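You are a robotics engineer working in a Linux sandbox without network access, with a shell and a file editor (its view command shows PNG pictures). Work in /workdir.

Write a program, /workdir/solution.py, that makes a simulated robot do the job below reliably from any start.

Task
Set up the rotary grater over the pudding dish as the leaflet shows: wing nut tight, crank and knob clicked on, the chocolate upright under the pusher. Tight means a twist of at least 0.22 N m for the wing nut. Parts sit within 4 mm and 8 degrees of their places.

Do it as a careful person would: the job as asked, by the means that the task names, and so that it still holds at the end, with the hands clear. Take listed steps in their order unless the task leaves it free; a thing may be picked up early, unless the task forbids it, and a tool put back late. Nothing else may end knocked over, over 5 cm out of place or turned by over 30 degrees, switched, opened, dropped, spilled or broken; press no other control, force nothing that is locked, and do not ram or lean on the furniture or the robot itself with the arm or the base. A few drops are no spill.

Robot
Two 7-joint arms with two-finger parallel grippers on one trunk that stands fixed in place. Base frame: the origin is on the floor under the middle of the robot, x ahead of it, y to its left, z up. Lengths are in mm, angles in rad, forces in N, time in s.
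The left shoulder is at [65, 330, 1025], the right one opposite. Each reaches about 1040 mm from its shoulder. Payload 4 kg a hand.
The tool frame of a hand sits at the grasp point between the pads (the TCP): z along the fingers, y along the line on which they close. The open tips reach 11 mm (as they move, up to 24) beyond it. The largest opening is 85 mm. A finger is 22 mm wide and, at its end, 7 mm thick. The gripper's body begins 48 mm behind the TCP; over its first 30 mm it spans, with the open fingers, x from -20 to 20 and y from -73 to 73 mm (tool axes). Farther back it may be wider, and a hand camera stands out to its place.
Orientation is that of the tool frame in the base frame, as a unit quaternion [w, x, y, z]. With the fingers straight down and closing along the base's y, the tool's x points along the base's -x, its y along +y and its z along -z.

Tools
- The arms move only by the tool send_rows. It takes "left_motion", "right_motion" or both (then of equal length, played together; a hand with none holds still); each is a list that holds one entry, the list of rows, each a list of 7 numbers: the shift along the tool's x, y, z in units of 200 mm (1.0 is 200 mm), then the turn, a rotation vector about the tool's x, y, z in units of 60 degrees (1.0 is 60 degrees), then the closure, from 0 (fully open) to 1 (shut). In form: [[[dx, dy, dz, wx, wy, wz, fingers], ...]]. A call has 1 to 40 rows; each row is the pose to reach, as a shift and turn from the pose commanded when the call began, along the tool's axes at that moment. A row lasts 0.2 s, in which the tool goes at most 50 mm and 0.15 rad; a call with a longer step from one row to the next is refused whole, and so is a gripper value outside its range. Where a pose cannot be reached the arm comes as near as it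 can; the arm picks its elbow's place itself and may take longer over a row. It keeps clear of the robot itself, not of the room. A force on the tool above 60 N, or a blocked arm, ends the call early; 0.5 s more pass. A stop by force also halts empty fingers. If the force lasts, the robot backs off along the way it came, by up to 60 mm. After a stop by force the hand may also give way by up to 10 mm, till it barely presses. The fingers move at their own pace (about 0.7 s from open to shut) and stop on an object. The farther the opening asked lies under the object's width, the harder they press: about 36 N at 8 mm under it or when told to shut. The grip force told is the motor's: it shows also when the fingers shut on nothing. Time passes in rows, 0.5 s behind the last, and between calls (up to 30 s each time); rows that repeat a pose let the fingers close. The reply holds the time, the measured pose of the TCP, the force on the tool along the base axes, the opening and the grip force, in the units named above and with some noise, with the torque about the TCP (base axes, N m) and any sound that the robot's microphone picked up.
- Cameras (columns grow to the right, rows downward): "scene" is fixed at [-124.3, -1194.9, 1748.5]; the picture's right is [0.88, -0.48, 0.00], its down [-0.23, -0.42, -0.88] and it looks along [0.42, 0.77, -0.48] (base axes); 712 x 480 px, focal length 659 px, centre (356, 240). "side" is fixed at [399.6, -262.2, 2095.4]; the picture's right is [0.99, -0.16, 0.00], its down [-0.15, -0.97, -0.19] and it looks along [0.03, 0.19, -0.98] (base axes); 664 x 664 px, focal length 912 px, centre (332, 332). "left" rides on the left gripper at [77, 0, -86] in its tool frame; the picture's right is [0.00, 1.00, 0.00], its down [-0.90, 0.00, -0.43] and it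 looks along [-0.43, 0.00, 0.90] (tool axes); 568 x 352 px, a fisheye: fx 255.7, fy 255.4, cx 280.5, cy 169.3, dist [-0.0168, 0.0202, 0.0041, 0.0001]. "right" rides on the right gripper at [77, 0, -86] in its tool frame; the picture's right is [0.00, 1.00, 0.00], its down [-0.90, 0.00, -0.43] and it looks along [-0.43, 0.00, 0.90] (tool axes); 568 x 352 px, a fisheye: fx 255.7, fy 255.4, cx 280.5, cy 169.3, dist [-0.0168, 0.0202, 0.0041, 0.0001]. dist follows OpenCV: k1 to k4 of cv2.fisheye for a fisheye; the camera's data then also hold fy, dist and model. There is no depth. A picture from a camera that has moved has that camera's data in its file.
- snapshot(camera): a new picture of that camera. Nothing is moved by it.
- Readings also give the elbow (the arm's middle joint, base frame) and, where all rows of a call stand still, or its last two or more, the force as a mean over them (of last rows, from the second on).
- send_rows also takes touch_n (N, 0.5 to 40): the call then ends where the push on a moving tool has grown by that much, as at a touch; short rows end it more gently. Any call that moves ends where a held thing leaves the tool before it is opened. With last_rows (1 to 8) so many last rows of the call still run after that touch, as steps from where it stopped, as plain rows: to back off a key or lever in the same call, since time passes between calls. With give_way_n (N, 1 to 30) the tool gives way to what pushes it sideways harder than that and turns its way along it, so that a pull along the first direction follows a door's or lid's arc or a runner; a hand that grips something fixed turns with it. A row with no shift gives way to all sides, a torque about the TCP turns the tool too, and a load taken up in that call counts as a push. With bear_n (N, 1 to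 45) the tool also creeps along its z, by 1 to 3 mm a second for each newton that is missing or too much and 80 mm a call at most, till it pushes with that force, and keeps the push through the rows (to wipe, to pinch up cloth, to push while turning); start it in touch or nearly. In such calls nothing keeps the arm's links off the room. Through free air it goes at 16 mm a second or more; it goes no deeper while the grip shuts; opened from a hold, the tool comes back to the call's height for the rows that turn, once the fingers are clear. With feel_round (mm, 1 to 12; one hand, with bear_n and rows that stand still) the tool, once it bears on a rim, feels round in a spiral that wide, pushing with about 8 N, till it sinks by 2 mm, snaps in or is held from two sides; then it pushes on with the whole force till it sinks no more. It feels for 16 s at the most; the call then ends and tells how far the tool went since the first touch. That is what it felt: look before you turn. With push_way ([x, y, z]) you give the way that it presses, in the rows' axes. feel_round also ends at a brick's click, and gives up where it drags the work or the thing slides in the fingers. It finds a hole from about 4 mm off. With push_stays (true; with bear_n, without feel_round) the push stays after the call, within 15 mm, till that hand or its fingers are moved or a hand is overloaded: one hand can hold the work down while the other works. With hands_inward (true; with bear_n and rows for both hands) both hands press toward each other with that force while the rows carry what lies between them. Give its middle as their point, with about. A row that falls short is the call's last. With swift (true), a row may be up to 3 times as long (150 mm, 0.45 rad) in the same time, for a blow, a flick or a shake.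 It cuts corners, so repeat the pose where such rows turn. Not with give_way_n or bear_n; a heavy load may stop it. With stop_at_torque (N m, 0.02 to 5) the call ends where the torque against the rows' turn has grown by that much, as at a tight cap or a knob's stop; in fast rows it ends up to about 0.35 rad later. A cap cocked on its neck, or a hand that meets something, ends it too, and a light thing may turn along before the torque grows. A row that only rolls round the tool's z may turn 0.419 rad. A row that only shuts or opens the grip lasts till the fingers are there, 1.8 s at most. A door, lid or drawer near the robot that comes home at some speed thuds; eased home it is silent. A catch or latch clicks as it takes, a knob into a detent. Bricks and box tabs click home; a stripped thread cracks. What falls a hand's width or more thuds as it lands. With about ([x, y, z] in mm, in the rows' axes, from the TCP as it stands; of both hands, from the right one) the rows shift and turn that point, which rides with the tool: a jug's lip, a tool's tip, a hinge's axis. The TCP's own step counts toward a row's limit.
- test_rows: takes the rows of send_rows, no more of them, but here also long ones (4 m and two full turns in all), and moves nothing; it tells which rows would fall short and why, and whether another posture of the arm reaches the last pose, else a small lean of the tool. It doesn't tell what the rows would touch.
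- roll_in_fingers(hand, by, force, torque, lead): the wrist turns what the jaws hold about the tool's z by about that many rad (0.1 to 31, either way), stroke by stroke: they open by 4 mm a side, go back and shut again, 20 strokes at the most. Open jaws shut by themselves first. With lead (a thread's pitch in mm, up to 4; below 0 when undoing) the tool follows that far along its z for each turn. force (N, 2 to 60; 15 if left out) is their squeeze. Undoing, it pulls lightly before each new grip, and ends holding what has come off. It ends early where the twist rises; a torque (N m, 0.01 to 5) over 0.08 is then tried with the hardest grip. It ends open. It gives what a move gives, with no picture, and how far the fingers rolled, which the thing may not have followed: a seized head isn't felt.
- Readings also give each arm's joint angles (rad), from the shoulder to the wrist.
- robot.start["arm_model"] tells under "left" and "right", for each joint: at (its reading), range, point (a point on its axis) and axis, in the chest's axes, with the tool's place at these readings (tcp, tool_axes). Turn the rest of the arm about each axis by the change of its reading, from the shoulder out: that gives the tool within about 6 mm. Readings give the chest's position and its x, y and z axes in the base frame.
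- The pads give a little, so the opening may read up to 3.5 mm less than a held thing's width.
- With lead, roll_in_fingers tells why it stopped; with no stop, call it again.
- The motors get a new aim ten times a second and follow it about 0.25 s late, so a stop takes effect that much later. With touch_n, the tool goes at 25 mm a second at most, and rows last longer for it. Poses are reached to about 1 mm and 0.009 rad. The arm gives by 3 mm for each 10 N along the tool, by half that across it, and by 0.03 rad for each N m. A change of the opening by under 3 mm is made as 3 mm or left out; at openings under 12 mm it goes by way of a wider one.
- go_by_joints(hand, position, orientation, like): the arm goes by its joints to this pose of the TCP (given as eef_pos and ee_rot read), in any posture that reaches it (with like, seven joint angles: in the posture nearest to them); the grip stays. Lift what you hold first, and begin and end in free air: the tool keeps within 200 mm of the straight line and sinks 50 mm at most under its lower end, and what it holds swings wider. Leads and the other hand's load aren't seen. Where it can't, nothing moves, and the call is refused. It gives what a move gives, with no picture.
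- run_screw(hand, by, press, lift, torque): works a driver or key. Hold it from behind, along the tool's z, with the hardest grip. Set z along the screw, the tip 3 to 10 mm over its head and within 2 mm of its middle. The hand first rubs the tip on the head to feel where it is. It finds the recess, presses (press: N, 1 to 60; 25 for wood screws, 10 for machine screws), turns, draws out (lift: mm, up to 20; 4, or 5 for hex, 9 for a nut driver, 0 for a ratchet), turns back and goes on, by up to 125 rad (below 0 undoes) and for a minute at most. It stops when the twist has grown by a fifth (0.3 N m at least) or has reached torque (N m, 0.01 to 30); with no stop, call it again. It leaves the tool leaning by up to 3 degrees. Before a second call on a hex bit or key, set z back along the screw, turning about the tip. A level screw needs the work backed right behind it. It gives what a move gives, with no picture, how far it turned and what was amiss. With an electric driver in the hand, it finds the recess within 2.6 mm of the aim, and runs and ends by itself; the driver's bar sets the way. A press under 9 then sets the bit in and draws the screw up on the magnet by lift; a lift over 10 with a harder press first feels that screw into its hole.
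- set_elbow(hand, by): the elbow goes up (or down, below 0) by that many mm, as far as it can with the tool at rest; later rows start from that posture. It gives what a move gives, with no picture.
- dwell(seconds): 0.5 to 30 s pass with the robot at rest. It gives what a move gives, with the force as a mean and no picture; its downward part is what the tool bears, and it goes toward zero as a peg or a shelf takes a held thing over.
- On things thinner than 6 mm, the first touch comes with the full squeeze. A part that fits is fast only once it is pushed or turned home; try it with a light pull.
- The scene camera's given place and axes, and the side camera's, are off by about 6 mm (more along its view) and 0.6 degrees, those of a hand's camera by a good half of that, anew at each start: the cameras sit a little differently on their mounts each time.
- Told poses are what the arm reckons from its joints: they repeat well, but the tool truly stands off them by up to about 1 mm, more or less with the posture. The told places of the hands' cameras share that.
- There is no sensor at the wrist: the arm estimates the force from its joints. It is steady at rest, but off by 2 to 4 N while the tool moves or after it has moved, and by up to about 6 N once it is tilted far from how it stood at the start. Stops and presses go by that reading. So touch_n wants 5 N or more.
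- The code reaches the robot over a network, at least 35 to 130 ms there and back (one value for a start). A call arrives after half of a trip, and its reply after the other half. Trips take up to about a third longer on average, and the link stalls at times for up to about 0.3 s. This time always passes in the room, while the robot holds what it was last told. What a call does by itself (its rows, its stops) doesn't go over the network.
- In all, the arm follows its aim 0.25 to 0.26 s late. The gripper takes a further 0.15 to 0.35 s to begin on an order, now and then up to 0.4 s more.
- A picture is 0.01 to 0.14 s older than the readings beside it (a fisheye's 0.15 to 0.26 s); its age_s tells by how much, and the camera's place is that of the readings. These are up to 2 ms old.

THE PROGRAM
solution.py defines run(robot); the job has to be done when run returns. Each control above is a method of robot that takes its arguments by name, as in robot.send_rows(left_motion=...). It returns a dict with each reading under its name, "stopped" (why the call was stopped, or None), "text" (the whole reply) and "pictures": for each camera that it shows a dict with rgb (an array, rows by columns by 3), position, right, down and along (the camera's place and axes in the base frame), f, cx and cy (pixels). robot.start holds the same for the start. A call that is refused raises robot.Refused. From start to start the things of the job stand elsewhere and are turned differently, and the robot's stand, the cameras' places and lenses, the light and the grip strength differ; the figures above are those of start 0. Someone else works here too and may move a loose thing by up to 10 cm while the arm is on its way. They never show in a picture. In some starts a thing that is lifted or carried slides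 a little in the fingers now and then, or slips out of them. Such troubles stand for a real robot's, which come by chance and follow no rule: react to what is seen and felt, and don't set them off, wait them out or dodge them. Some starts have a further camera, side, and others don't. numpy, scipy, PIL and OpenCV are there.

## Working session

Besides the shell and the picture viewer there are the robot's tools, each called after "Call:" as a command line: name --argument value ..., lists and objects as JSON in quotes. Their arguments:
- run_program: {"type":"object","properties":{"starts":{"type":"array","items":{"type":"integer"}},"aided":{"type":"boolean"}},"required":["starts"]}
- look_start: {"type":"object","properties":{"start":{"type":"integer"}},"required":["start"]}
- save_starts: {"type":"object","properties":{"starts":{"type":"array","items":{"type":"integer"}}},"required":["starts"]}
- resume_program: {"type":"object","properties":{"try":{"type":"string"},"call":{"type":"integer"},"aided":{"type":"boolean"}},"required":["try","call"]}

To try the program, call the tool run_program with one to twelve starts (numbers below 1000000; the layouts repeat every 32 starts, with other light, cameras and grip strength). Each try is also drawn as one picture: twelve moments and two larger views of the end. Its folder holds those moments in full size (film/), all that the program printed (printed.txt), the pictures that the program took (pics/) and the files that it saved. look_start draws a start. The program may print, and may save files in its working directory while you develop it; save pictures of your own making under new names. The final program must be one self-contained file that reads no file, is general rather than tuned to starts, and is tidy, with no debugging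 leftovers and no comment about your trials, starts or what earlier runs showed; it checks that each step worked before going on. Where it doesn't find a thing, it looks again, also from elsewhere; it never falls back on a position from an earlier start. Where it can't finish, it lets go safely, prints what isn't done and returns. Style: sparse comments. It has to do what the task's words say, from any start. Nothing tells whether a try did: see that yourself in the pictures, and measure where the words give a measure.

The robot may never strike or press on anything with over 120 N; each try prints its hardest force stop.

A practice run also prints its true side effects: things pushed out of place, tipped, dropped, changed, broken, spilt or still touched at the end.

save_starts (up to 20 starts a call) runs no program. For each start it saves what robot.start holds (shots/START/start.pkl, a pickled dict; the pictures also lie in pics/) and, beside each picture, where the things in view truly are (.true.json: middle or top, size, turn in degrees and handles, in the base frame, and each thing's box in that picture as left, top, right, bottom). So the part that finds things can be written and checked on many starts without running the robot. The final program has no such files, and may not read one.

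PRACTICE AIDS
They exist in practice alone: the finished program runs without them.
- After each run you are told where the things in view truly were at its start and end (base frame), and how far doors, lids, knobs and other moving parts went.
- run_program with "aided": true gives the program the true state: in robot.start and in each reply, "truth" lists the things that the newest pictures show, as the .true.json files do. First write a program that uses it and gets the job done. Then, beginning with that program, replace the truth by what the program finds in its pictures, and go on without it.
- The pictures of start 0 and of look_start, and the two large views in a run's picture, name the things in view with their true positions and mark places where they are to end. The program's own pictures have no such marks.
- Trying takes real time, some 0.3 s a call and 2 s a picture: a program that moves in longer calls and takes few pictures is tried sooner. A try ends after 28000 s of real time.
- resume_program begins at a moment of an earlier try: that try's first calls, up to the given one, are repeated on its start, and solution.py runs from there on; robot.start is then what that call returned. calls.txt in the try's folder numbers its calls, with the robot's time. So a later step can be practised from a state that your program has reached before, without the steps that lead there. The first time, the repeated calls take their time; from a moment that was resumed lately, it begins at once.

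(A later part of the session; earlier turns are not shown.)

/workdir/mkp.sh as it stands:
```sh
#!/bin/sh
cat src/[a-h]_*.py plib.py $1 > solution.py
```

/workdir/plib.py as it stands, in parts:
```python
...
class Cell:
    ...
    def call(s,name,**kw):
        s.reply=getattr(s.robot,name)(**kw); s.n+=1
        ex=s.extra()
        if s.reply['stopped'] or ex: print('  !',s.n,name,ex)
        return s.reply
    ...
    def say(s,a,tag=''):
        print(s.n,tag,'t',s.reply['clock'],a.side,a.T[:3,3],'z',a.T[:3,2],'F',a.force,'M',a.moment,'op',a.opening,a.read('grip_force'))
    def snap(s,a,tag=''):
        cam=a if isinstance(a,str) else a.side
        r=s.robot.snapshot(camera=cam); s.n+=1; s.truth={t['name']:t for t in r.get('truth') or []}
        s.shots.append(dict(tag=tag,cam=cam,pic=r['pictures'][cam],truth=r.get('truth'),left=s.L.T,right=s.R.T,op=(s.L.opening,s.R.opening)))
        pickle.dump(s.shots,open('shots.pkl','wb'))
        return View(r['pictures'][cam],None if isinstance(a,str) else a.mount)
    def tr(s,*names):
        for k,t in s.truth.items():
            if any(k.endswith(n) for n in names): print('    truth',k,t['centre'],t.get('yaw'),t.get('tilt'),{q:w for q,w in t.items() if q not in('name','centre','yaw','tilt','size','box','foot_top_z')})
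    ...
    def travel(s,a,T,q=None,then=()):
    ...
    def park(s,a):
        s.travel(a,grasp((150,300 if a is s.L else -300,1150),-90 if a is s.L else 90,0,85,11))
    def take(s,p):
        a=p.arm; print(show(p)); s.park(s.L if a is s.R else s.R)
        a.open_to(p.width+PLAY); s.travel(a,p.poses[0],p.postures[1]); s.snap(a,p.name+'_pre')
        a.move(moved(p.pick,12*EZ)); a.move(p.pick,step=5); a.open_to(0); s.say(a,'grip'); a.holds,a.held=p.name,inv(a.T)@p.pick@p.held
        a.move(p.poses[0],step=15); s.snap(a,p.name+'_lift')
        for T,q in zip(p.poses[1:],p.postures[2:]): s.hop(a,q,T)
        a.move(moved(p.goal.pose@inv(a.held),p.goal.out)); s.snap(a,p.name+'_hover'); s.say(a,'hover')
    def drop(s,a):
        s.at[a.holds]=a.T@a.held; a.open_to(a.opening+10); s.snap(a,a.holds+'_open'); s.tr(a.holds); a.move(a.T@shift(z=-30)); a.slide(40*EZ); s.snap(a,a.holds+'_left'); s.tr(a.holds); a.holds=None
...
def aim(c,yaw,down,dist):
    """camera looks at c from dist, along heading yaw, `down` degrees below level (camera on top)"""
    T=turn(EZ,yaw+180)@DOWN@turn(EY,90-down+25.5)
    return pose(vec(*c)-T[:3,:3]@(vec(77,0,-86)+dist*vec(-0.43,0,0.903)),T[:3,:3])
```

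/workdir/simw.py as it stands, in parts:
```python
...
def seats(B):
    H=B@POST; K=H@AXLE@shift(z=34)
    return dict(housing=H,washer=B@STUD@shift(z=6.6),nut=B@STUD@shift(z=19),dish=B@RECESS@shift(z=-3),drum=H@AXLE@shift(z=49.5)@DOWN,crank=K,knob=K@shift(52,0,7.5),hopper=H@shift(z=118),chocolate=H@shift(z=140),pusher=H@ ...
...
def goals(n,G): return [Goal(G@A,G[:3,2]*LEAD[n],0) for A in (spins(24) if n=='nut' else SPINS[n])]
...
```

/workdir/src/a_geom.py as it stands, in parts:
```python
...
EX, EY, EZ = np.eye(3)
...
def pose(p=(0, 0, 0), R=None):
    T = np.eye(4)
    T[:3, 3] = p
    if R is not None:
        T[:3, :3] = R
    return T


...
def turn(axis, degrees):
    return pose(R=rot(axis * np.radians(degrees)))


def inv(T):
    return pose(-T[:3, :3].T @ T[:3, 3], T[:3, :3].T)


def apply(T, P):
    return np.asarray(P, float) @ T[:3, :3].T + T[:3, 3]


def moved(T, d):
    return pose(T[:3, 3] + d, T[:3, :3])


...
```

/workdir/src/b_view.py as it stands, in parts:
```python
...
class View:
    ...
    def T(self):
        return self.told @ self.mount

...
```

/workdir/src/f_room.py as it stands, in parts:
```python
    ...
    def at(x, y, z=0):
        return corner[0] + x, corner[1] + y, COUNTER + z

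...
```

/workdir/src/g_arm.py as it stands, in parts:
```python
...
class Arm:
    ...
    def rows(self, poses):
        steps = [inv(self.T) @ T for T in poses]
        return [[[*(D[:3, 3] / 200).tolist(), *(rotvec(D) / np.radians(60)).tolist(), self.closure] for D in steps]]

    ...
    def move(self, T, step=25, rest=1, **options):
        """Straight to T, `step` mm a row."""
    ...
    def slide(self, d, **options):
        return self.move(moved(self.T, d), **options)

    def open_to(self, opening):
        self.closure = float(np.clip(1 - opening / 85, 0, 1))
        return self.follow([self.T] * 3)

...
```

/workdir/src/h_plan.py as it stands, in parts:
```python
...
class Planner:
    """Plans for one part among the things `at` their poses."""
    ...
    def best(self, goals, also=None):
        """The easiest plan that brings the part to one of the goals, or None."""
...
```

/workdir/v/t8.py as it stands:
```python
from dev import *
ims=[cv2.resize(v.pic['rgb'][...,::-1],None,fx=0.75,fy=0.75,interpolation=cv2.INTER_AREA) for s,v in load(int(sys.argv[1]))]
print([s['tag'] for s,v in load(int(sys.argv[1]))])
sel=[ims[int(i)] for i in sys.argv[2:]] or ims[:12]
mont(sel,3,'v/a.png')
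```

Call:
resume_program --try "024_start0" --call 513 --aided true

```text
start 0: the program ran to its end; ended at 751 s after 30 calls; force stops 0; side effects: gr drum is still touched; gr crank is still touched; picture: runs/026_start0/film.png
truly, at the start (base frame, mm): grater base middle [499.0, -32.0, 927.0], turned -90.0 degrees; grater housing middle [428.0, 128.0, 965.0], turned -53.0 degrees; thick washer middle [652.0, -74.0, 904.0], turned -180.0 degrees; pudding dish middle [564.0, 151.0, 918.0], turned -103.0 degrees; grater drum middle [612.0, 45.0, 929.0], turned -87.0 degrees; grater hopper middle [489.0, -254.0, 920.0], turned -102.0 degrees; chocolate chunk middle [403.0, -68.0, 915.0], turned -31.0 degrees; grater pusher middle [517.0, -161.0, 928.0], turned -103.0 degrees; wing nut middle [419.0, -202.0, 909.0], turned -116.0 degrees; grater crank middle [600.0, -114.0, 915.0], turned -72.0 degrees; crank knob middle [579.0, -226.0, 912.0], turned -137.0 degrees; drum rest middle [612.0, 48.0, 906.0], turned -79.0 degrees; fridge door middle [311.0, 531.0, 1262.0], turned to 0.0 degrees (shut 0.0, open 112.0)
truly, at the end (base frame, mm): grater base middle [499.0, -32.0, 927.0], turned -90.0 degrees; grater housing middle [493.0, -64.0, 983.0], turned -90.0 degrees; thick washer middle [456.0, -62.0, 929.0], turned 144.0 degrees; pudding dish middle [564.0, 151.0, 918.0], turned -103.0 degrees; grater drum middle [515.0, -62.0, 1007.0], turned 164.0 degrees; grater hopper middle [489.0, -254.0, 920.0], turned -102.0 degrees; chocolate chunk middle [403.0, -68.0, 915.0], turned -31.0 degrees; grater pusher middle [432.0, 111.0, 928.0], turned 145.0 degrees; wing nut middle [457.0, -62.0, 942.0], turned 151.0 degrees; grater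 crank middle [514.0, -109.0, 983.0], turned 165.0 degrees; crank knob middle [579.0, -226.0, 912.0], turned -137.0 degrees; drum rest middle [612.0, 48.0, 906.0], turned -79.0 degrees; top left drawer unit drawer middle [578.0, -42.0, 780.0], slid to 0.0 (shut 0.0, open 470.0); grater leaflet middle [795.0, -52.0, 1033.0], turned -91.0 degrees; small burner cap middle [569.0, -452.0, 931.0], turned -90.0 degrees; small burner crown middle [569.0, -452.0, 923.0], turned -90.0 degrees
truly, parts that move: fridge door turns from 0 (shut) to 112 (open) degrees: 0 at the start, 0 to 0 on the way, 0 at the end; top left drawer unit drawer slides from 0 (shut) to 470 (open) mm: 0 at the start, 0 to 0 on the way, 0 at the end
0, 1007.0] 175.0 90 {}
    truth grater crank [515.0, -110.0, 983.0] 174.0 90 {}
  ! 23 send_rows ['heard: snap']
7 R -3.0 21.8 L 0.6 -22.2 24.4
    truth grater base [499.0, -32.0, 927.0] -90.0 0 {}
    truth grater drum [514.0, -63.0, 1007.0] 174.0 90 {}
    truth grater crank [514.0, -110.0, 983.0] 173.0 90 {}
8 R -4.6 28.1 L 0.6 -26.0 24.4
    truth grater base [499.0, -32.0, 927.0] -90.0 0 {}
    truth grater drum [515.0, -63.0, 1007.0] 170.0 90 {}
    truth grater crank [514.0, -110.0, 983.0] 169.0 90 {}
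9 R -5.0 33.7 L 0.9 -30.4 24.4
    truth grater base [499.0, -32.0, 927.0] -90.0 0 {}
    truth grater drum [515.0, -63.0, 1007.0] 163.0 90 {}
    truth grater crank [514.0, -110.0, 983.0] 164.0 90 {}
10 R -5.4 41.5 L 0.8 -31.6 24.4
    truth grater base [499.0, -32.0, 927.0] -90.0 0 {}
    truth grater drum [515.0, -62.0, 1007.0] 164.0 90 {}
    truth grater crank [514.0, -109.0, 983.0] 165.0 90 {}
clock: 750.5
left_eef_pos: [516.5, -4.8, 1019.2]
left_ee_rot: [0.009, -0.706, 0.708, 0.005]
left_contact_force: [-1.2, 31.6, 7.6]
left_mean force: [-1.38, 31.65, 7.75]
left_moment: [0.1, 0.43, -0.26]
left_opening: 35.6
left_grip_force: 0.1
left_joint angles: [0.946, 0.7, 0.675, 1.035, -0.394, 1.531, 1.194]
left_elbow: [225.9, 112.1, 1344.1]
right_eef_pos: [514.7, -125.1, 1008.0]
right_ee_rot: [-0.24, 0.456, 0.669, 0.536]
right_contact_force: [-3.4, -41.5, 6.7]
right_mean force: [-3.62, -41.58, 6.79]
right_moment: [-0.17, 0.01, 1.28]
right_opening: 24.4
right_grip_force: 35.7
right_joint angles: [-0.239, 0.616, -0.044, 1.955, 1.784, -1.302, -0.045]
right_elbow: [295.0, -392.9, 1367.9]
left joints allow a turn about the tool's z of: [2.094, -4.538]
right joints allow a turn about the tool's z of: [2.967, -3.142]
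chest position: [-0.3, -0.3, 1024.7]
chest axes: [[1.0, 0.0, 0.0004], [0.0, 1.0, 0.0003], [-0.0004, -0.0003, 1.0]]
hardest press of base, trunk or arm so far: 57 N
stops so far: 3
dict_keys(['stopped', 'text', 'clock', 'left_eef_pos', 'left_ee_rot', 'left_contact_force', 'left_mean force', 'left_moment', 'left_opening', 'left_grip_force', 'left_joint angles', 'left_elbow', 'right_eef_pos', 'right_ee_rot', 'right_contact_force', 'right_mean force', 'right_moment', 'right_opening', 'right_grip_force', 'right_joint angles', 'right_elbow', "left joints allow a turn about the tool's z of", "right joints allow a turn about the tool's z of", 'chest position', 'chest axes', 'hardest press of base, trunk or arm so far', 'stops so far', 'truth', 'pictures'])
```

```bash
cd /workdir && grep -v truth runs/026*/printed.txt | head -12 | cut -c1-200; tail -9 runs/026*/calls.txt; cat > p14.py <<'E'
def run(robot):
    c=Cell(robot); R,L=c.R,c.L; L.closure=1-36/85
    S=seats(c.at['base']); H=S['housing']; way=H[:3,0]
    for n in ('housing','washer','nut','drum','crank'): c.at[n]=S[n]; c.loose.discard(n)
    c.at['pusher']=pose((432,111,900))@turn(EZ,145)
    c.call('send_rows',left_motion=L.rows([moved(L.T,-way*3)]*3),right_motion=R.rows([R.T]*3)); c.say(R,'eased')
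    T0=R.T
    for k in range(1,5):
        R.move(moved(T0,way*1.2*k),rest=3); c.say(R,f'pull {(R.T[:3,3]-T0[:3,3])@way:.1f}'); c.snap(R,'pull'); c.tr('crank','drum','base')
        if R.force@way<-7: break
    R.holds,R.held='crank',inv(R.T)@S['crank']; c.drop(R); c.at['crank']=S['crank']
    L.slide(-way*8); L.slide(EZ*90)
    c.call('dwell',seconds=5); c.snap(R,'hang'); c.tr('crank','drum')
    p=Planner(c,'knob',c.at).best(goals('knob',S['knob'])); c.take(p); a=p.arm; c.tr('crank','knob')
    goal=p.goal.pose@inv(a.held)
    a.move(moved(goal,way*27),step=8); c.snap(a,'khover2'); c.tr('crank','knob'); print('want',apply(S['knob'],(0,0,17.5+27)))
    for d in (24,21,18,12,6,3,1.5,0,-1.5,-3,-4.5,-6):
        a.move(moved(goal,way*d),step=4,rest=3); c.say(a,f'in {(a.T[:3,3]-goal[:3,3])@way:.1f}'); c.snap(a,'kin'); c.tr('crank','knob','base')
        if a.force@way>14: break
E
./mkp.sh p14.py
```

```text
9 back t 737.4 left [ 514.7   -4.  1018.7] z [ 0.    0.01 -1.  ] F [-0.1  0.3  0.3] M [-0.01  0.03  0.2 ] op 35.6 0.1
1 R 1.6 -1.9 L 0.7 -1.2 24.4
2 R 0.3 -0.5 L 0.9 -0.8 24.4
3 R -0.9 1.4 L 0.4 -2.9 24.4
4 R -1.1 5.2 L 0.2 -6.0 24.4
5 R -1.2 9.4 L 0.1 -11.5 24.4
6 R -1.4 15.9 L -0.1 -16.1 24.4
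  ! 23 send_rows ['heard: snap']
7 R -3.0 21.8 L 0.6 -22.2 24.4
8 R -4.6 28.1 L 0.6 -26.0 24.4
9 R -5.0 33.7 L 0.9 -30.4 24.4
10 R -5.4 41.5 L 0.8 -31.6 24.4
535 745.3 s snapshot
536 746.5 s send_rows
537 746.6 s snapshot
538 747.9 s send_rows
539 748.0 s snapshot
540 749.1 s send_rows
541 749.2 s snapshot
542 750.5 s send_rows
543 750.5 s snapshot
```

Call:
resume_program --try "026_start0" --call 536 --aided true

```text
start 0: the program ran to its end; ended at 844 s after 76 calls; force stops 0; side effects: gr knob is still touched; picture: runs/027_start0/film.png
truly, at the start (base frame, mm): grater base middle [499.0, -32.0, 927.0], turned -90.0 degrees; grater housing middle [428.0, 128.0, 965.0], turned -53.0 degrees; thick washer middle [652.0, -74.0, 904.0], turned -180.0 degrees; pudding dish middle [564.0, 151.0, 918.0], turned -103.0 degrees; grater drum middle [612.0, 45.0, 929.0], turned -87.0 degrees; grater hopper middle [489.0, -254.0, 920.0], turned -102.0 degrees; chocolate chunk middle [403.0, -68.0, 915.0], turned -31.0 degrees; grater pusher middle [517.0, -161.0, 928.0], turned -103.0 degrees; wing nut middle [419.0, -202.0, 909.0], turned -116.0 degrees; grater crank middle [600.0, -114.0, 915.0], turned -72.0 degrees; crank knob middle [579.0, -226.0, 912.0], turned -137.0 degrees; drum rest middle [612.0, 48.0, 906.0], turned -79.0 degrees; fridge door middle [311.0, 531.0, 1262.0], turned to 0.0 degrees (shut 0.0, open 112.0)
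truly, at the end (base frame, mm): grater base middle [499.0, -32.0, 927.0], turned -90.0 degrees; grater housing middle [493.0, -64.0, 983.0], turned -90.0 degrees; thick washer middle [456.0, -63.0, 929.0], turned 144.0 degrees; pudding dish middle [564.0, 151.0, 918.0], turned -103.0 degrees; grater drum middle [515.0, -63.0, 1008.0], turned 81.0 degrees; chocolate chunk middle [403.0, -68.0, 915.0], turned -31.0 degrees; grater pusher middle [432.0, 111.0, 928.0], turned 145.0 degrees; wing nut middle [457.0, -62.0, 942.0], turned 151.0 degrees; grater crank middle [514.0, -110.0, 983.0], turned 85.0 degrees; crank knob middle [514.0, -121.0, 955.0], turned -112.0 degrees; drum rest middle [612.0, 48.0, 906.0], turned -79.0 degrees; top left drawer unit drawer middle [578.0, -42.0, 780.0], slid to 0.0 (shut 0.0, open 470.0); grater leaflet middle [795.0, -52.0, 1033.0], turned -91.0 degrees; fridge door middle [311.0, 531.0, 1262.0], turned to 0.0 degrees (shut 0.0, open 112.0); small burner cap middle [569.0, -452.0, 931.0], turned -90.0 degrees; small burner crown middle [569.0, -452.0, 923.0], turned -90.0 degrees
truly, parts that move: fridge door turns from 0 (shut) to 112 (open) degrees: 0 at the start, 0 to 0 on the way, 0 at the end; top left drawer unit drawer slides from 0 (shut) to 470 (open) mm: 0 at the start, 0 to 0 on the way, 0 at the end
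.0, -32.0, 927.0] -90.0 0 {}
    truth grater crank [515.0, -110.0, 983.0] -21.0 90 {}
    truth crank knob [515.0, -133.0, 956.0] 131.0 90 {}
61 in 5.9 t 833.5 right [ 515.  -134.2  971.6] z [-0.01  0.49 -0.87] F [1.4 2.2 3.3] M [-0.1   0.08  0.33] op 24.4 35.4
    truth grater base [499.0, -32.0, 927.0] -90.0 0 {}
    truth grater crank [515.0, -110.0, 983.0] -39.0 90 {}
    truth crank knob [515.0, -128.0, 956.0] 136.0 90 {}
63 in 3.3 t 835.0 right [ 514.2 -131.6  971.8] z [ 0.    0.5  -0.87] F [0.4 1.9 2.5] M [-0.12  0.03  0.16] op 24.4 35.8
    truth grater base [499.0, -32.0, 927.0] -90.0 0 {}
    truth grater crank [514.0, -110.0, 983.0] -133.0 90 {}
    truth crank knob [514.0, -125.0, 956.0] -158.0 90 {}
65 in 1.5 t 836.5 right [ 515.2 -129.8  971.7] z [-0.01  0.49 -0.87] F [0.1 2.4 3.2] M [-0.33 -0.1   0.24] op 24.4 35.6
    truth grater base [499.0, -32.0, 927.0] -90.0 0 {}
    truth grater crank [515.0, -110.0, 983.0] -12.0 90 {}
    truth crank knob [515.0, -123.0, 956.0] 142.0 90 {}
67 in 0.7 t 838.0 right [ 515.1 -129.   971.5] z [-0.01  0.49 -0.87] F [0.9 0.  2.8] M [-0.33 -0.04  0.17] op 24.4 35.9
    truth grater base [499.0, -32.0, 927.0] -90.0 0 {}
    truth grater crank [515.0, -110.0, 983.0] 80.0 91 {}
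    truth crank knob [515.0, -123.0, 956.0] 21.0 90 {}
69 in 0.0 t 839.5 right [ 514.9 -128.3  971.5] z [ 0.01  0.5  -0.87] F [-1.5 -6.3  2.4] M [-0.09 -0.23 -0.05] op 24.4 35.9
    truth grater base [499.0, -32.0, 927.0] -90.0 0 {}
    truth grater crank [515.0, -110.0, 983.0] 86.0 91 {}
    truth crank knob [515.0, -122.0, 955.0] -171.0 90 {}
71 in -0.3 t 841.0 right [ 515.3 -128.   971.6] z [-0.01  0.49 -0.87] F [ 2.1 -8.4  3.9] M [-0.3   0.05  0.25] op 24.4 35.6
    truth grater base [499.0, -32.0, 927.0] -90.0 0 {}
    truth grater crank [514.0, -110.0, 983.0] 95.0 92 {}
    truth crank knob [515.0, -122.0, 955.0] -160.0 90 {}
  ! 73 send_rows ['heard: snap']
73 in -5.7 t 842.8 right [ 514.7 -122.6  973.2] z [-0.01  0.5  -0.87] F [-1.7 -9.3  3.6] M [ 0.15 -0.1   0.07] op 20.1 36.1
    truth grater base [499.0, -32.0, 927.0] -90.0 0 {}
    truth grater crank [515.0, -110.0, 983.0] 99.0 92 {}
    truth crank knob [515.0, -121.0, 955.0] -106.0 92 {}
75 in -5.7 t 844.3 right [ 514.4 -122.6  973.1] z [ 0.    0.5  -0.87] F [ 0.3 -8.9  5.6] M [0.   0.06 0.32] op 20.1 35.3
    truth grater base [499.0, -32.0, 927.0] -90.0 0 {}
    truth grater crank [514.0, -110.0, 983.0] 85.0 92 {}
    truth crank knob [514.0, -121.0, 955.0] -112.0 91 {}
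```

```bash
cd /workdir && cat runs/027*/printed.txt | head -44 | cut -c1-170; tail -3 runs/027*/calls.txt; ./py v/t8.py 27 6 7 8 9 10 11 14 20 22
```

```text
1 eased t 747.8 right [ 514.5 -127.3 1008. ] z [ 0.17  0.94 -0.3 ] F [  0.5 -21.7   4.7] M [0.28 0.01 0.96] op 24.4 36.5
2 pull 0.1 t 749.1 right [ 514.5 -127.4 1008. ] z [ 0.17  0.94 -0.3 ] F [  0.6 -20.1   4.4] M [0.27 0.02 0.94] op 24.4 35.5
    truth grater base [499.0, -32.0, 927.0] -90.0 0 {}
    truth grater drum [514.0, -63.0, 1007.0] 172.0 90 {}
    truth grater crank [514.0, -110.0, 983.0] 173.0 90 {}
4 pull 0.1 t 750.7 right [ 514.5 -127.4 1007.9] z [ 0.16  0.94 -0.3 ] F [  2.  -16.4   3.7] M [0.27 0.03 0.9 ] op 24.4 35.3
    truth grater base [499.0, -32.0, 927.0] -90.0 0 {}
    truth grater drum [514.0, -63.0, 1007.0] 171.0 90 {}
    truth grater crank [514.0, -110.0, 983.0] 171.0 90 {}
6 pull 0.6 t 752.2 right [ 513.9 -127.9 1007.8] z [ 0.17  0.94 -0.29] F [  2.3 -11.2   3.4] M [0.22 0.1  0.8 ] op 24.4 35.5
    truth grater base [499.0, -32.0, 927.0] -90.0 0 {}
    truth grater drum [514.0, -63.0, 1007.0] 170.0 90 {}
    truth grater crank [514.0, -110.0, 983.0] 169.0 90 {}
8 pull 0.6 t 753.7 right [ 513.8 -127.9 1008. ] z [ 0.16  0.94 -0.3 ] F [ 1.5 -3.9  3.1] M [0.14 0.15 0.47] op 24.4 35.8
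    truth grater base [499.0, -32.0, 927.0] -90.0 0 {}
    truth grater drum [514.0, -63.0, 1007.0] 178.0 90 {}
    truth grater crank [514.0, -111.0, 983.0] 178.0 90 {}
    truth grater crank [513.0, -111.0, 984.0] -180.0 90 {}
    truth grater crank [513.0, -111.0, 984.0] -180.0 90 {}
    truth grater drum [515.0, -63.0, 1007.0] -3.0 90 {}
    truth grater crank [516.0, -110.0, 983.0] -3.0 90 {}
knob r c26 w21 lean 26/30
36 grip t 802.6 right [ 583.2 -221.9  927.9] z [-0.32 -0.3  -0.9 ] F [-2.9  1.4  4. ] M [ 0.07 -0.46  0.39] op 24.8 35.9
50 hover t 824.2 right [ 514.  -164.   971.6] z [-0.01  0.5  -0.87] F [-0.5  2.   4.2] M [-0.46 -0.24  0.17] op 24.4 35.6
    truth grater crank [516.0, -110.0, 983.0] -3.0 90 {}
    truth crank knob [514.0, -157.0, 956.0] 169.0 90 {}
    truth grater crank [516.0, -110.0, 983.0] -3.0 90 {}
    truth crank knob [516.0, -149.0, 956.0] 174.0 90 {}
want [ 514.8  -148.04  955.7 ]
53 in 24.6 t 827.0 right [ 514.4 -152.9  971.8] z [-0.01  0.49 -0.87] F [0.1 1.9 1.8] M [-0.14 -0.03  0.21] op 24.4 35.9
    truth grater base [499.0, -32.0, 927.0] -90.0 0 {}
    truth grater crank [516.0, -110.0, 983.0] -3.0 90 {}
    truth crank knob [515.0, -146.0, 956.0] 89.0 90 {}
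55 in 21.2 t 828.5 right [ 515.2 -149.5  971.6] z [-0.01  0.5  -0.87] F [1.6 1.8 2.8] M [-0.2   0.13  0.46] op 24.4 35.7
    truth grater base [499.0, -32.0, 927.0] -90.0 0 {}
    truth grater crank [516.0, -110.0, 983.0] -3.0 90 {}
    truth crank knob [515.0, -143.0, 956.0] -172.0 90 {}
57 in 17.8 t 830.0 right [ 514.6 -146.1  971.7] z [-0.01  0.5  -0.87] F [0.3 1.7 1.9] M [0.01 0.04 0.21] op 24.4 35.7
    truth grater base [499.0, -32.0, 927.0] -90.0 0 {}
    truth grater crank [514.0, -110.0, 983.0] -51.0 90 {}
    truth crank knob [515.0, -139.0, 956.0] -173.0 90 {}
59 in 11.5 t 831.8 right [ 515.2 -139.8  971.5] z [-0.    0.49 -0.87] F [0.8 1.4 2.3] M [ 0.11 -0.01  0.18] op 24.4 35.5
    truth grater base [499.0, -32.0, 927.0] -90.0 0 {}
    truth grater crank [515.0, -110.0, 983.0] -21.0 90 {}
610 842.8 s snapshot
611 844.3 s send_rows
612 844.4 s snapshot
['pull', 'pull', 'pull', 'pull', 'crank_open', 'crank_left', 'hang', 'knob_pre', 'knob_lift', 'knob_hover', 'khover2', 'kin', 'kin', 'kin', 'kin', 'kin', 'kin', 'kin', 'kin', 'kin', 'kin', 'kin', 'kin']
```

View /workdir/v/a.png

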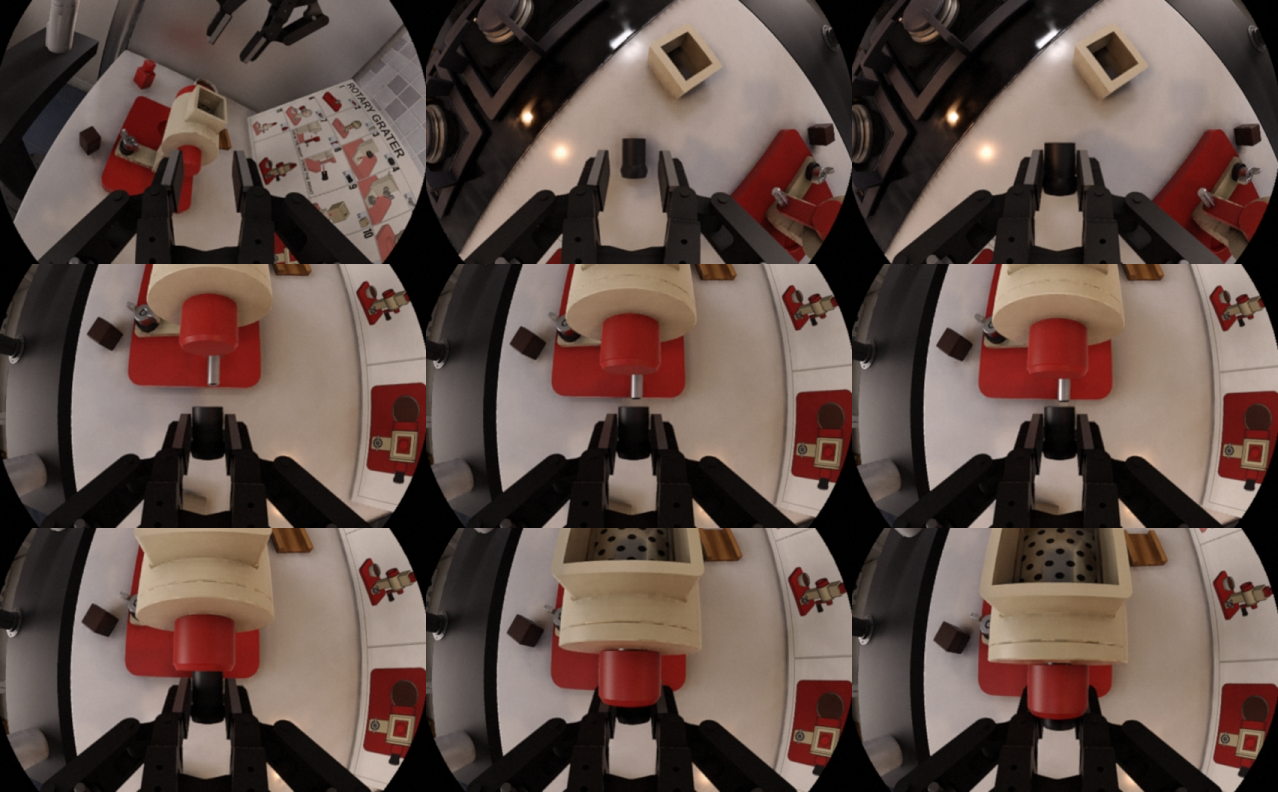

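```bash
cd /workdir
cat > p15.py <<'E'
def run(robot):
    c=Cell(robot); R,L=c.R,c.L; L.closure=1-L.opening/85
    S=seats(c.at['base']); H=S['housing']; way=H[:3,0]
    for n in ('housing','washer','nut','drum','crank','knob'): c.at[n]=S[n]; c.loose.discard(n)
    c.at['pusher']=pose((432,111,900))@turn(EZ,145)
    R.slide(way*3); R.holds,R.held='knob',inv(R.T)@S['knob']; R.open_to(36); R.slide(way*30); R.slide(EZ*50); c.snap(R,'knob_left'); c.tr('knob','crank','drum'); R.holds=None
    for n,ds in (('hopper',(14,11,8,5,2,0,-2,-4,-6,-8)),('chocolate',(20,16,12,8,4,0)),('pusher',(18,14,10,6,3,0,-2,-4,-6))):
        p=Planner(c,n,c.at).best(goals(n,S[n])); c.take(p); a=p.arm; c.tr(n if n!='chocolate' else 'chunk')
        goal=p.goal.pose@inv(a.held); f0=a.force[2]
        for d in ds:
            a.move(moved(goal,EZ*d),step=4,rest=3); c.say(a,f'in {(a.T[2,3]-goal[2,3]):.1f}')
            if a.force[2]-f0>6: break
        c.drop(a); c.tr('chunk'); c.at[n]=S[n]; c.loose.discard(n)
    c.park(a); c.travel(R,aim(H[:3,3]+80*EZ,30,35,260)); c.snap(R,'end'); c.tr('chunk','pusher','hopper')
E
./mkp.sh p15.py
```

```text
(no output)
```

Call:
resume_program --try "027_start0" --call 611 --aided true

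```text
start 0: the program crashed; ended at 978 s after 104 calls; force stops 0; side effects: none; picture: runs/028_start0/film.png
truly, at the start (base frame, mm): grater base middle [499.0, -32.0, 927.0], turned -90.0 degrees; grater housing middle [428.0, 128.0, 965.0], turned -53.0 degrees; thick washer middle [652.0, -74.0, 904.0], turned -180.0 degrees; pudding dish middle [564.0, 151.0, 918.0], turned -103.0 degrees; grater drum middle [612.0, 45.0, 929.0], turned -87.0 degrees; grater hopper middle [489.0, -254.0, 920.0], turned -102.0 degrees; chocolate chunk middle [403.0, -68.0, 915.0], turned -31.0 degrees; grater pusher middle [517.0, -161.0, 928.0], turned -103.0 degrees; wing nut middle [419.0, -202.0, 909.0], turned -116.0 degrees; grater crank middle [600.0, -114.0, 915.0], turned -72.0 degrees; crank knob middle [579.0, -226.0, 912.0], turned -137.0 degrees; drum rest middle [612.0, 48.0, 906.0], turned -79.0 degrees; fridge door middle [311.0, 531.0, 1262.0], turned to 0.0 degrees (shut 0.0, open 112.0)
truly, at the end (base frame, mm): grater base middle [499.0, -32.0, 927.0], turned -90.0 degrees; grater housing middle [493.0, -64.0, 983.0], turned -90.0 degrees; thick washer middle [456.0, -63.0, 929.0], turned 144.0 degrees; pudding dish middle [564.0, 151.0, 918.0], turned -103.0 degrees; grater drum middle [515.0, -63.0, 1007.0], turned -175.0 degrees; grater hopper middle [515.0, -62.0, 1057.0], turned -90.0 degrees; chocolate chunk middle [513.0, -62.0, 1045.0], turned 0.0 degrees; grater pusher middle [514.0, -61.0, 1088.0], turned 91.0 degrees; wing nut middle [457.0, -62.0, 942.0], turned 151.0 degrees; grater crank middle [513.0, -110.0, 983.0], turned -175.0 degrees; crank knob middle [512.0, -122.0, 956.0], turned 6.0 degrees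; fridge door middle [311.0, 531.0, 1262.0], turned to 0.0 degrees (shut 0.0, open 112.0); oven mode dial middle [335.0, -429.0, 808.0], turned to 0.0 degrees (shut 0.0, open 270.0); front left knob middle [443.0, -524.0, 921.0], turned to 0.0 degrees (shut 0.0, open 160.0)
truly, parts that move: fridge door turns from 0 (shut) to 112 (open) degrees: 0 at the start, 0 to 0 on the way, 0 at the end; top left drawer unit drawer slides from 0 (shut) to 470 (open) mm: 0 at the start, 0 to 0 on the way, 0 at the end; front left knob turns from 0 (shut) to 160 (open) degrees: 0 at the start, 0 to 0 on the way, 0 at the end; oven mode dial turns from 0 (shut) to 270 (open) degrees: 0 at the start, 0 to 0 on the way, 0 at the end; second left drawer unit drawer slides from 0 (shut) to 470 (open) mm: 0 at the start, 0 to 0 on the way, 0 at the end
19.9] z [ 0.17  0.   -0.99] F [-2.2  0.3  3.1] M [ 0.07 -0.14  0.02] op 22.4 35.8
62 in 11.7 t 922.9 right [ 513.8  -62.3 1115.3] z [ 0.17  0.   -0.99] F [-1.6  1.   3.9] M [-0.07 -0.08  0.01] op 22.4 35.5
63 in 7.6 t 924.3 right [ 514.4  -61.7 1111.2] z [ 0.16 -0.01 -0.99] F [0.1 3.2 2.5] M [-0.36  0.12 -0.04] op 22.4 36.0
64 in 4.7 t 925.6 right [ 513.8  -62.4 1108.3] z [ 0.17 -0.   -0.99] F [-1.   3.6  2.4] M [-0.3  -0.11 -0.04] op 22.4 35.8
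65 in -0.7 t 927.2 right [ 513.7  -62.5 1102.9] z [ 0.17 -0.   -0.99] F [-1.1  0.2  2.8] M [0.15 0.03 0.  ] op 22.4 36.0
    truth chocolate chunk [512.0, -62.0, 1045.0] 0.0 2 {}
pusher r c5 w31 lean 10/10
80 grip t 945.1 right [431.1 110.9 948.4] z [ 0.1   0.14 -0.98] F [-1.4  2.7  2.6] M [-0.29 -0.13 -0.03] op 32.0 35.7
90 hover t 956.4 right [ 514.2  -61.3 1138.8] z [ 0.18 -0.   -0.98] F [-0.4  0.9  1.7] M [-0.04 -0.13 -0.12] op 32.0 35.8
    truth grater pusher [515.0, -61.0, 1112.0] 90.0 5 {}
91 in 17.8 t 958.3 right [ 514.1  -61.2 1126.9] z [ 0.18 -0.   -0.98] F [-0.6  2.7  1.2] M [-0.31 -0.06 -0.06] op 32.0 35.4
92 in 14.1 t 959.7 right [ 513.2  -61.5 1123.2] z [ 0.17  0.   -0.99] F [0.  1.5 2.6] M [-0.25 -0.04  0.06] op 32.0 35.6
93 in 10.3 t 961.3 right [ 514.8  -61.1 1119.4] z [ 0.18 -0.   -0.98] F [-1.8  1.2  1.4] M [-0.13 -0.09 -0.01] op 32.0 36.1
94 in 5.8 t 962.9 right [ 513.1  -61.6 1114.9] z [ 0.18 -0.   -0.98] F [-0.5 -0.4  2.3] M [0.15 0.01 0.06] op 32.0 35.9
95 in 5.2 t 964.3 right [ 513.8  -61.5 1114.3] z [ 0.17  0.   -0.99] F [-1.8 -0.9  7.3] M [0.05 0.34 0.01] op 32.0 36.0
96 in 4.9 t 965.9 right [ 513.   -61.1 1114. ] z [ 0.18  0.   -0.98] F [-2.6  1.3 12.7] M [-0.16  0.09 -0.07] op 32.0 36.0
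    truth grater pusher [514.0, -61.0, 1088.0] 91.0 4 {}
    truth grater pusher [514.0, -61.0, 1088.0] 91.0 4 {}
    truth chocolate chunk [513.0, -62.0, 1045.0] 0.0 4 {}
Traceback (most recent call last):
  File "solution.py", line 1034, in run
    c.park(a); c.travel(R,aim(H[:3,3]+80*EZ,30,35,260)); c.snap(R,'end'); c.tr('chunk','pusher','hopper')
               ~~~~~~~~^^^^^^^^^^^^^^^^^^^^^^^^^^^^^^^^
  File "solution.py", line 990, in travel
    if not len(st[0][0]): raise Trouble('goal not free')
                          ^^^^^^^^^^^^^^^^^^^^^^^^^^^^^^
<run_path>.Trouble: goal not free
```

```bash
cd /workdir && ls && wc -l src/*
```

```text
crop.py
dev.py
e1.py
lay.py
m1.py
m2.py
m3.py
m4.py
m5.py
mkp.sh
mont.py
p1.py
p10.py
p11.py
p12.py
p13.py
p14.py
p15.py
p2.py
p3.py
p4.py
p5.py
p6.py
p7.py
p8.py
p9.py
pics
plib.py
py
runs
shots
simw.py
solution.py
src
start0
v
xlib.py
  148 src/a_geom.py
   93 src/b_view.py
  118 src/c_parts.py
   55 src/d_see.py
   80 src/e_kin.py
  184 src/f_room.py
   59 src/g_arm.py
  197 src/h_plan.py
  934 total
```

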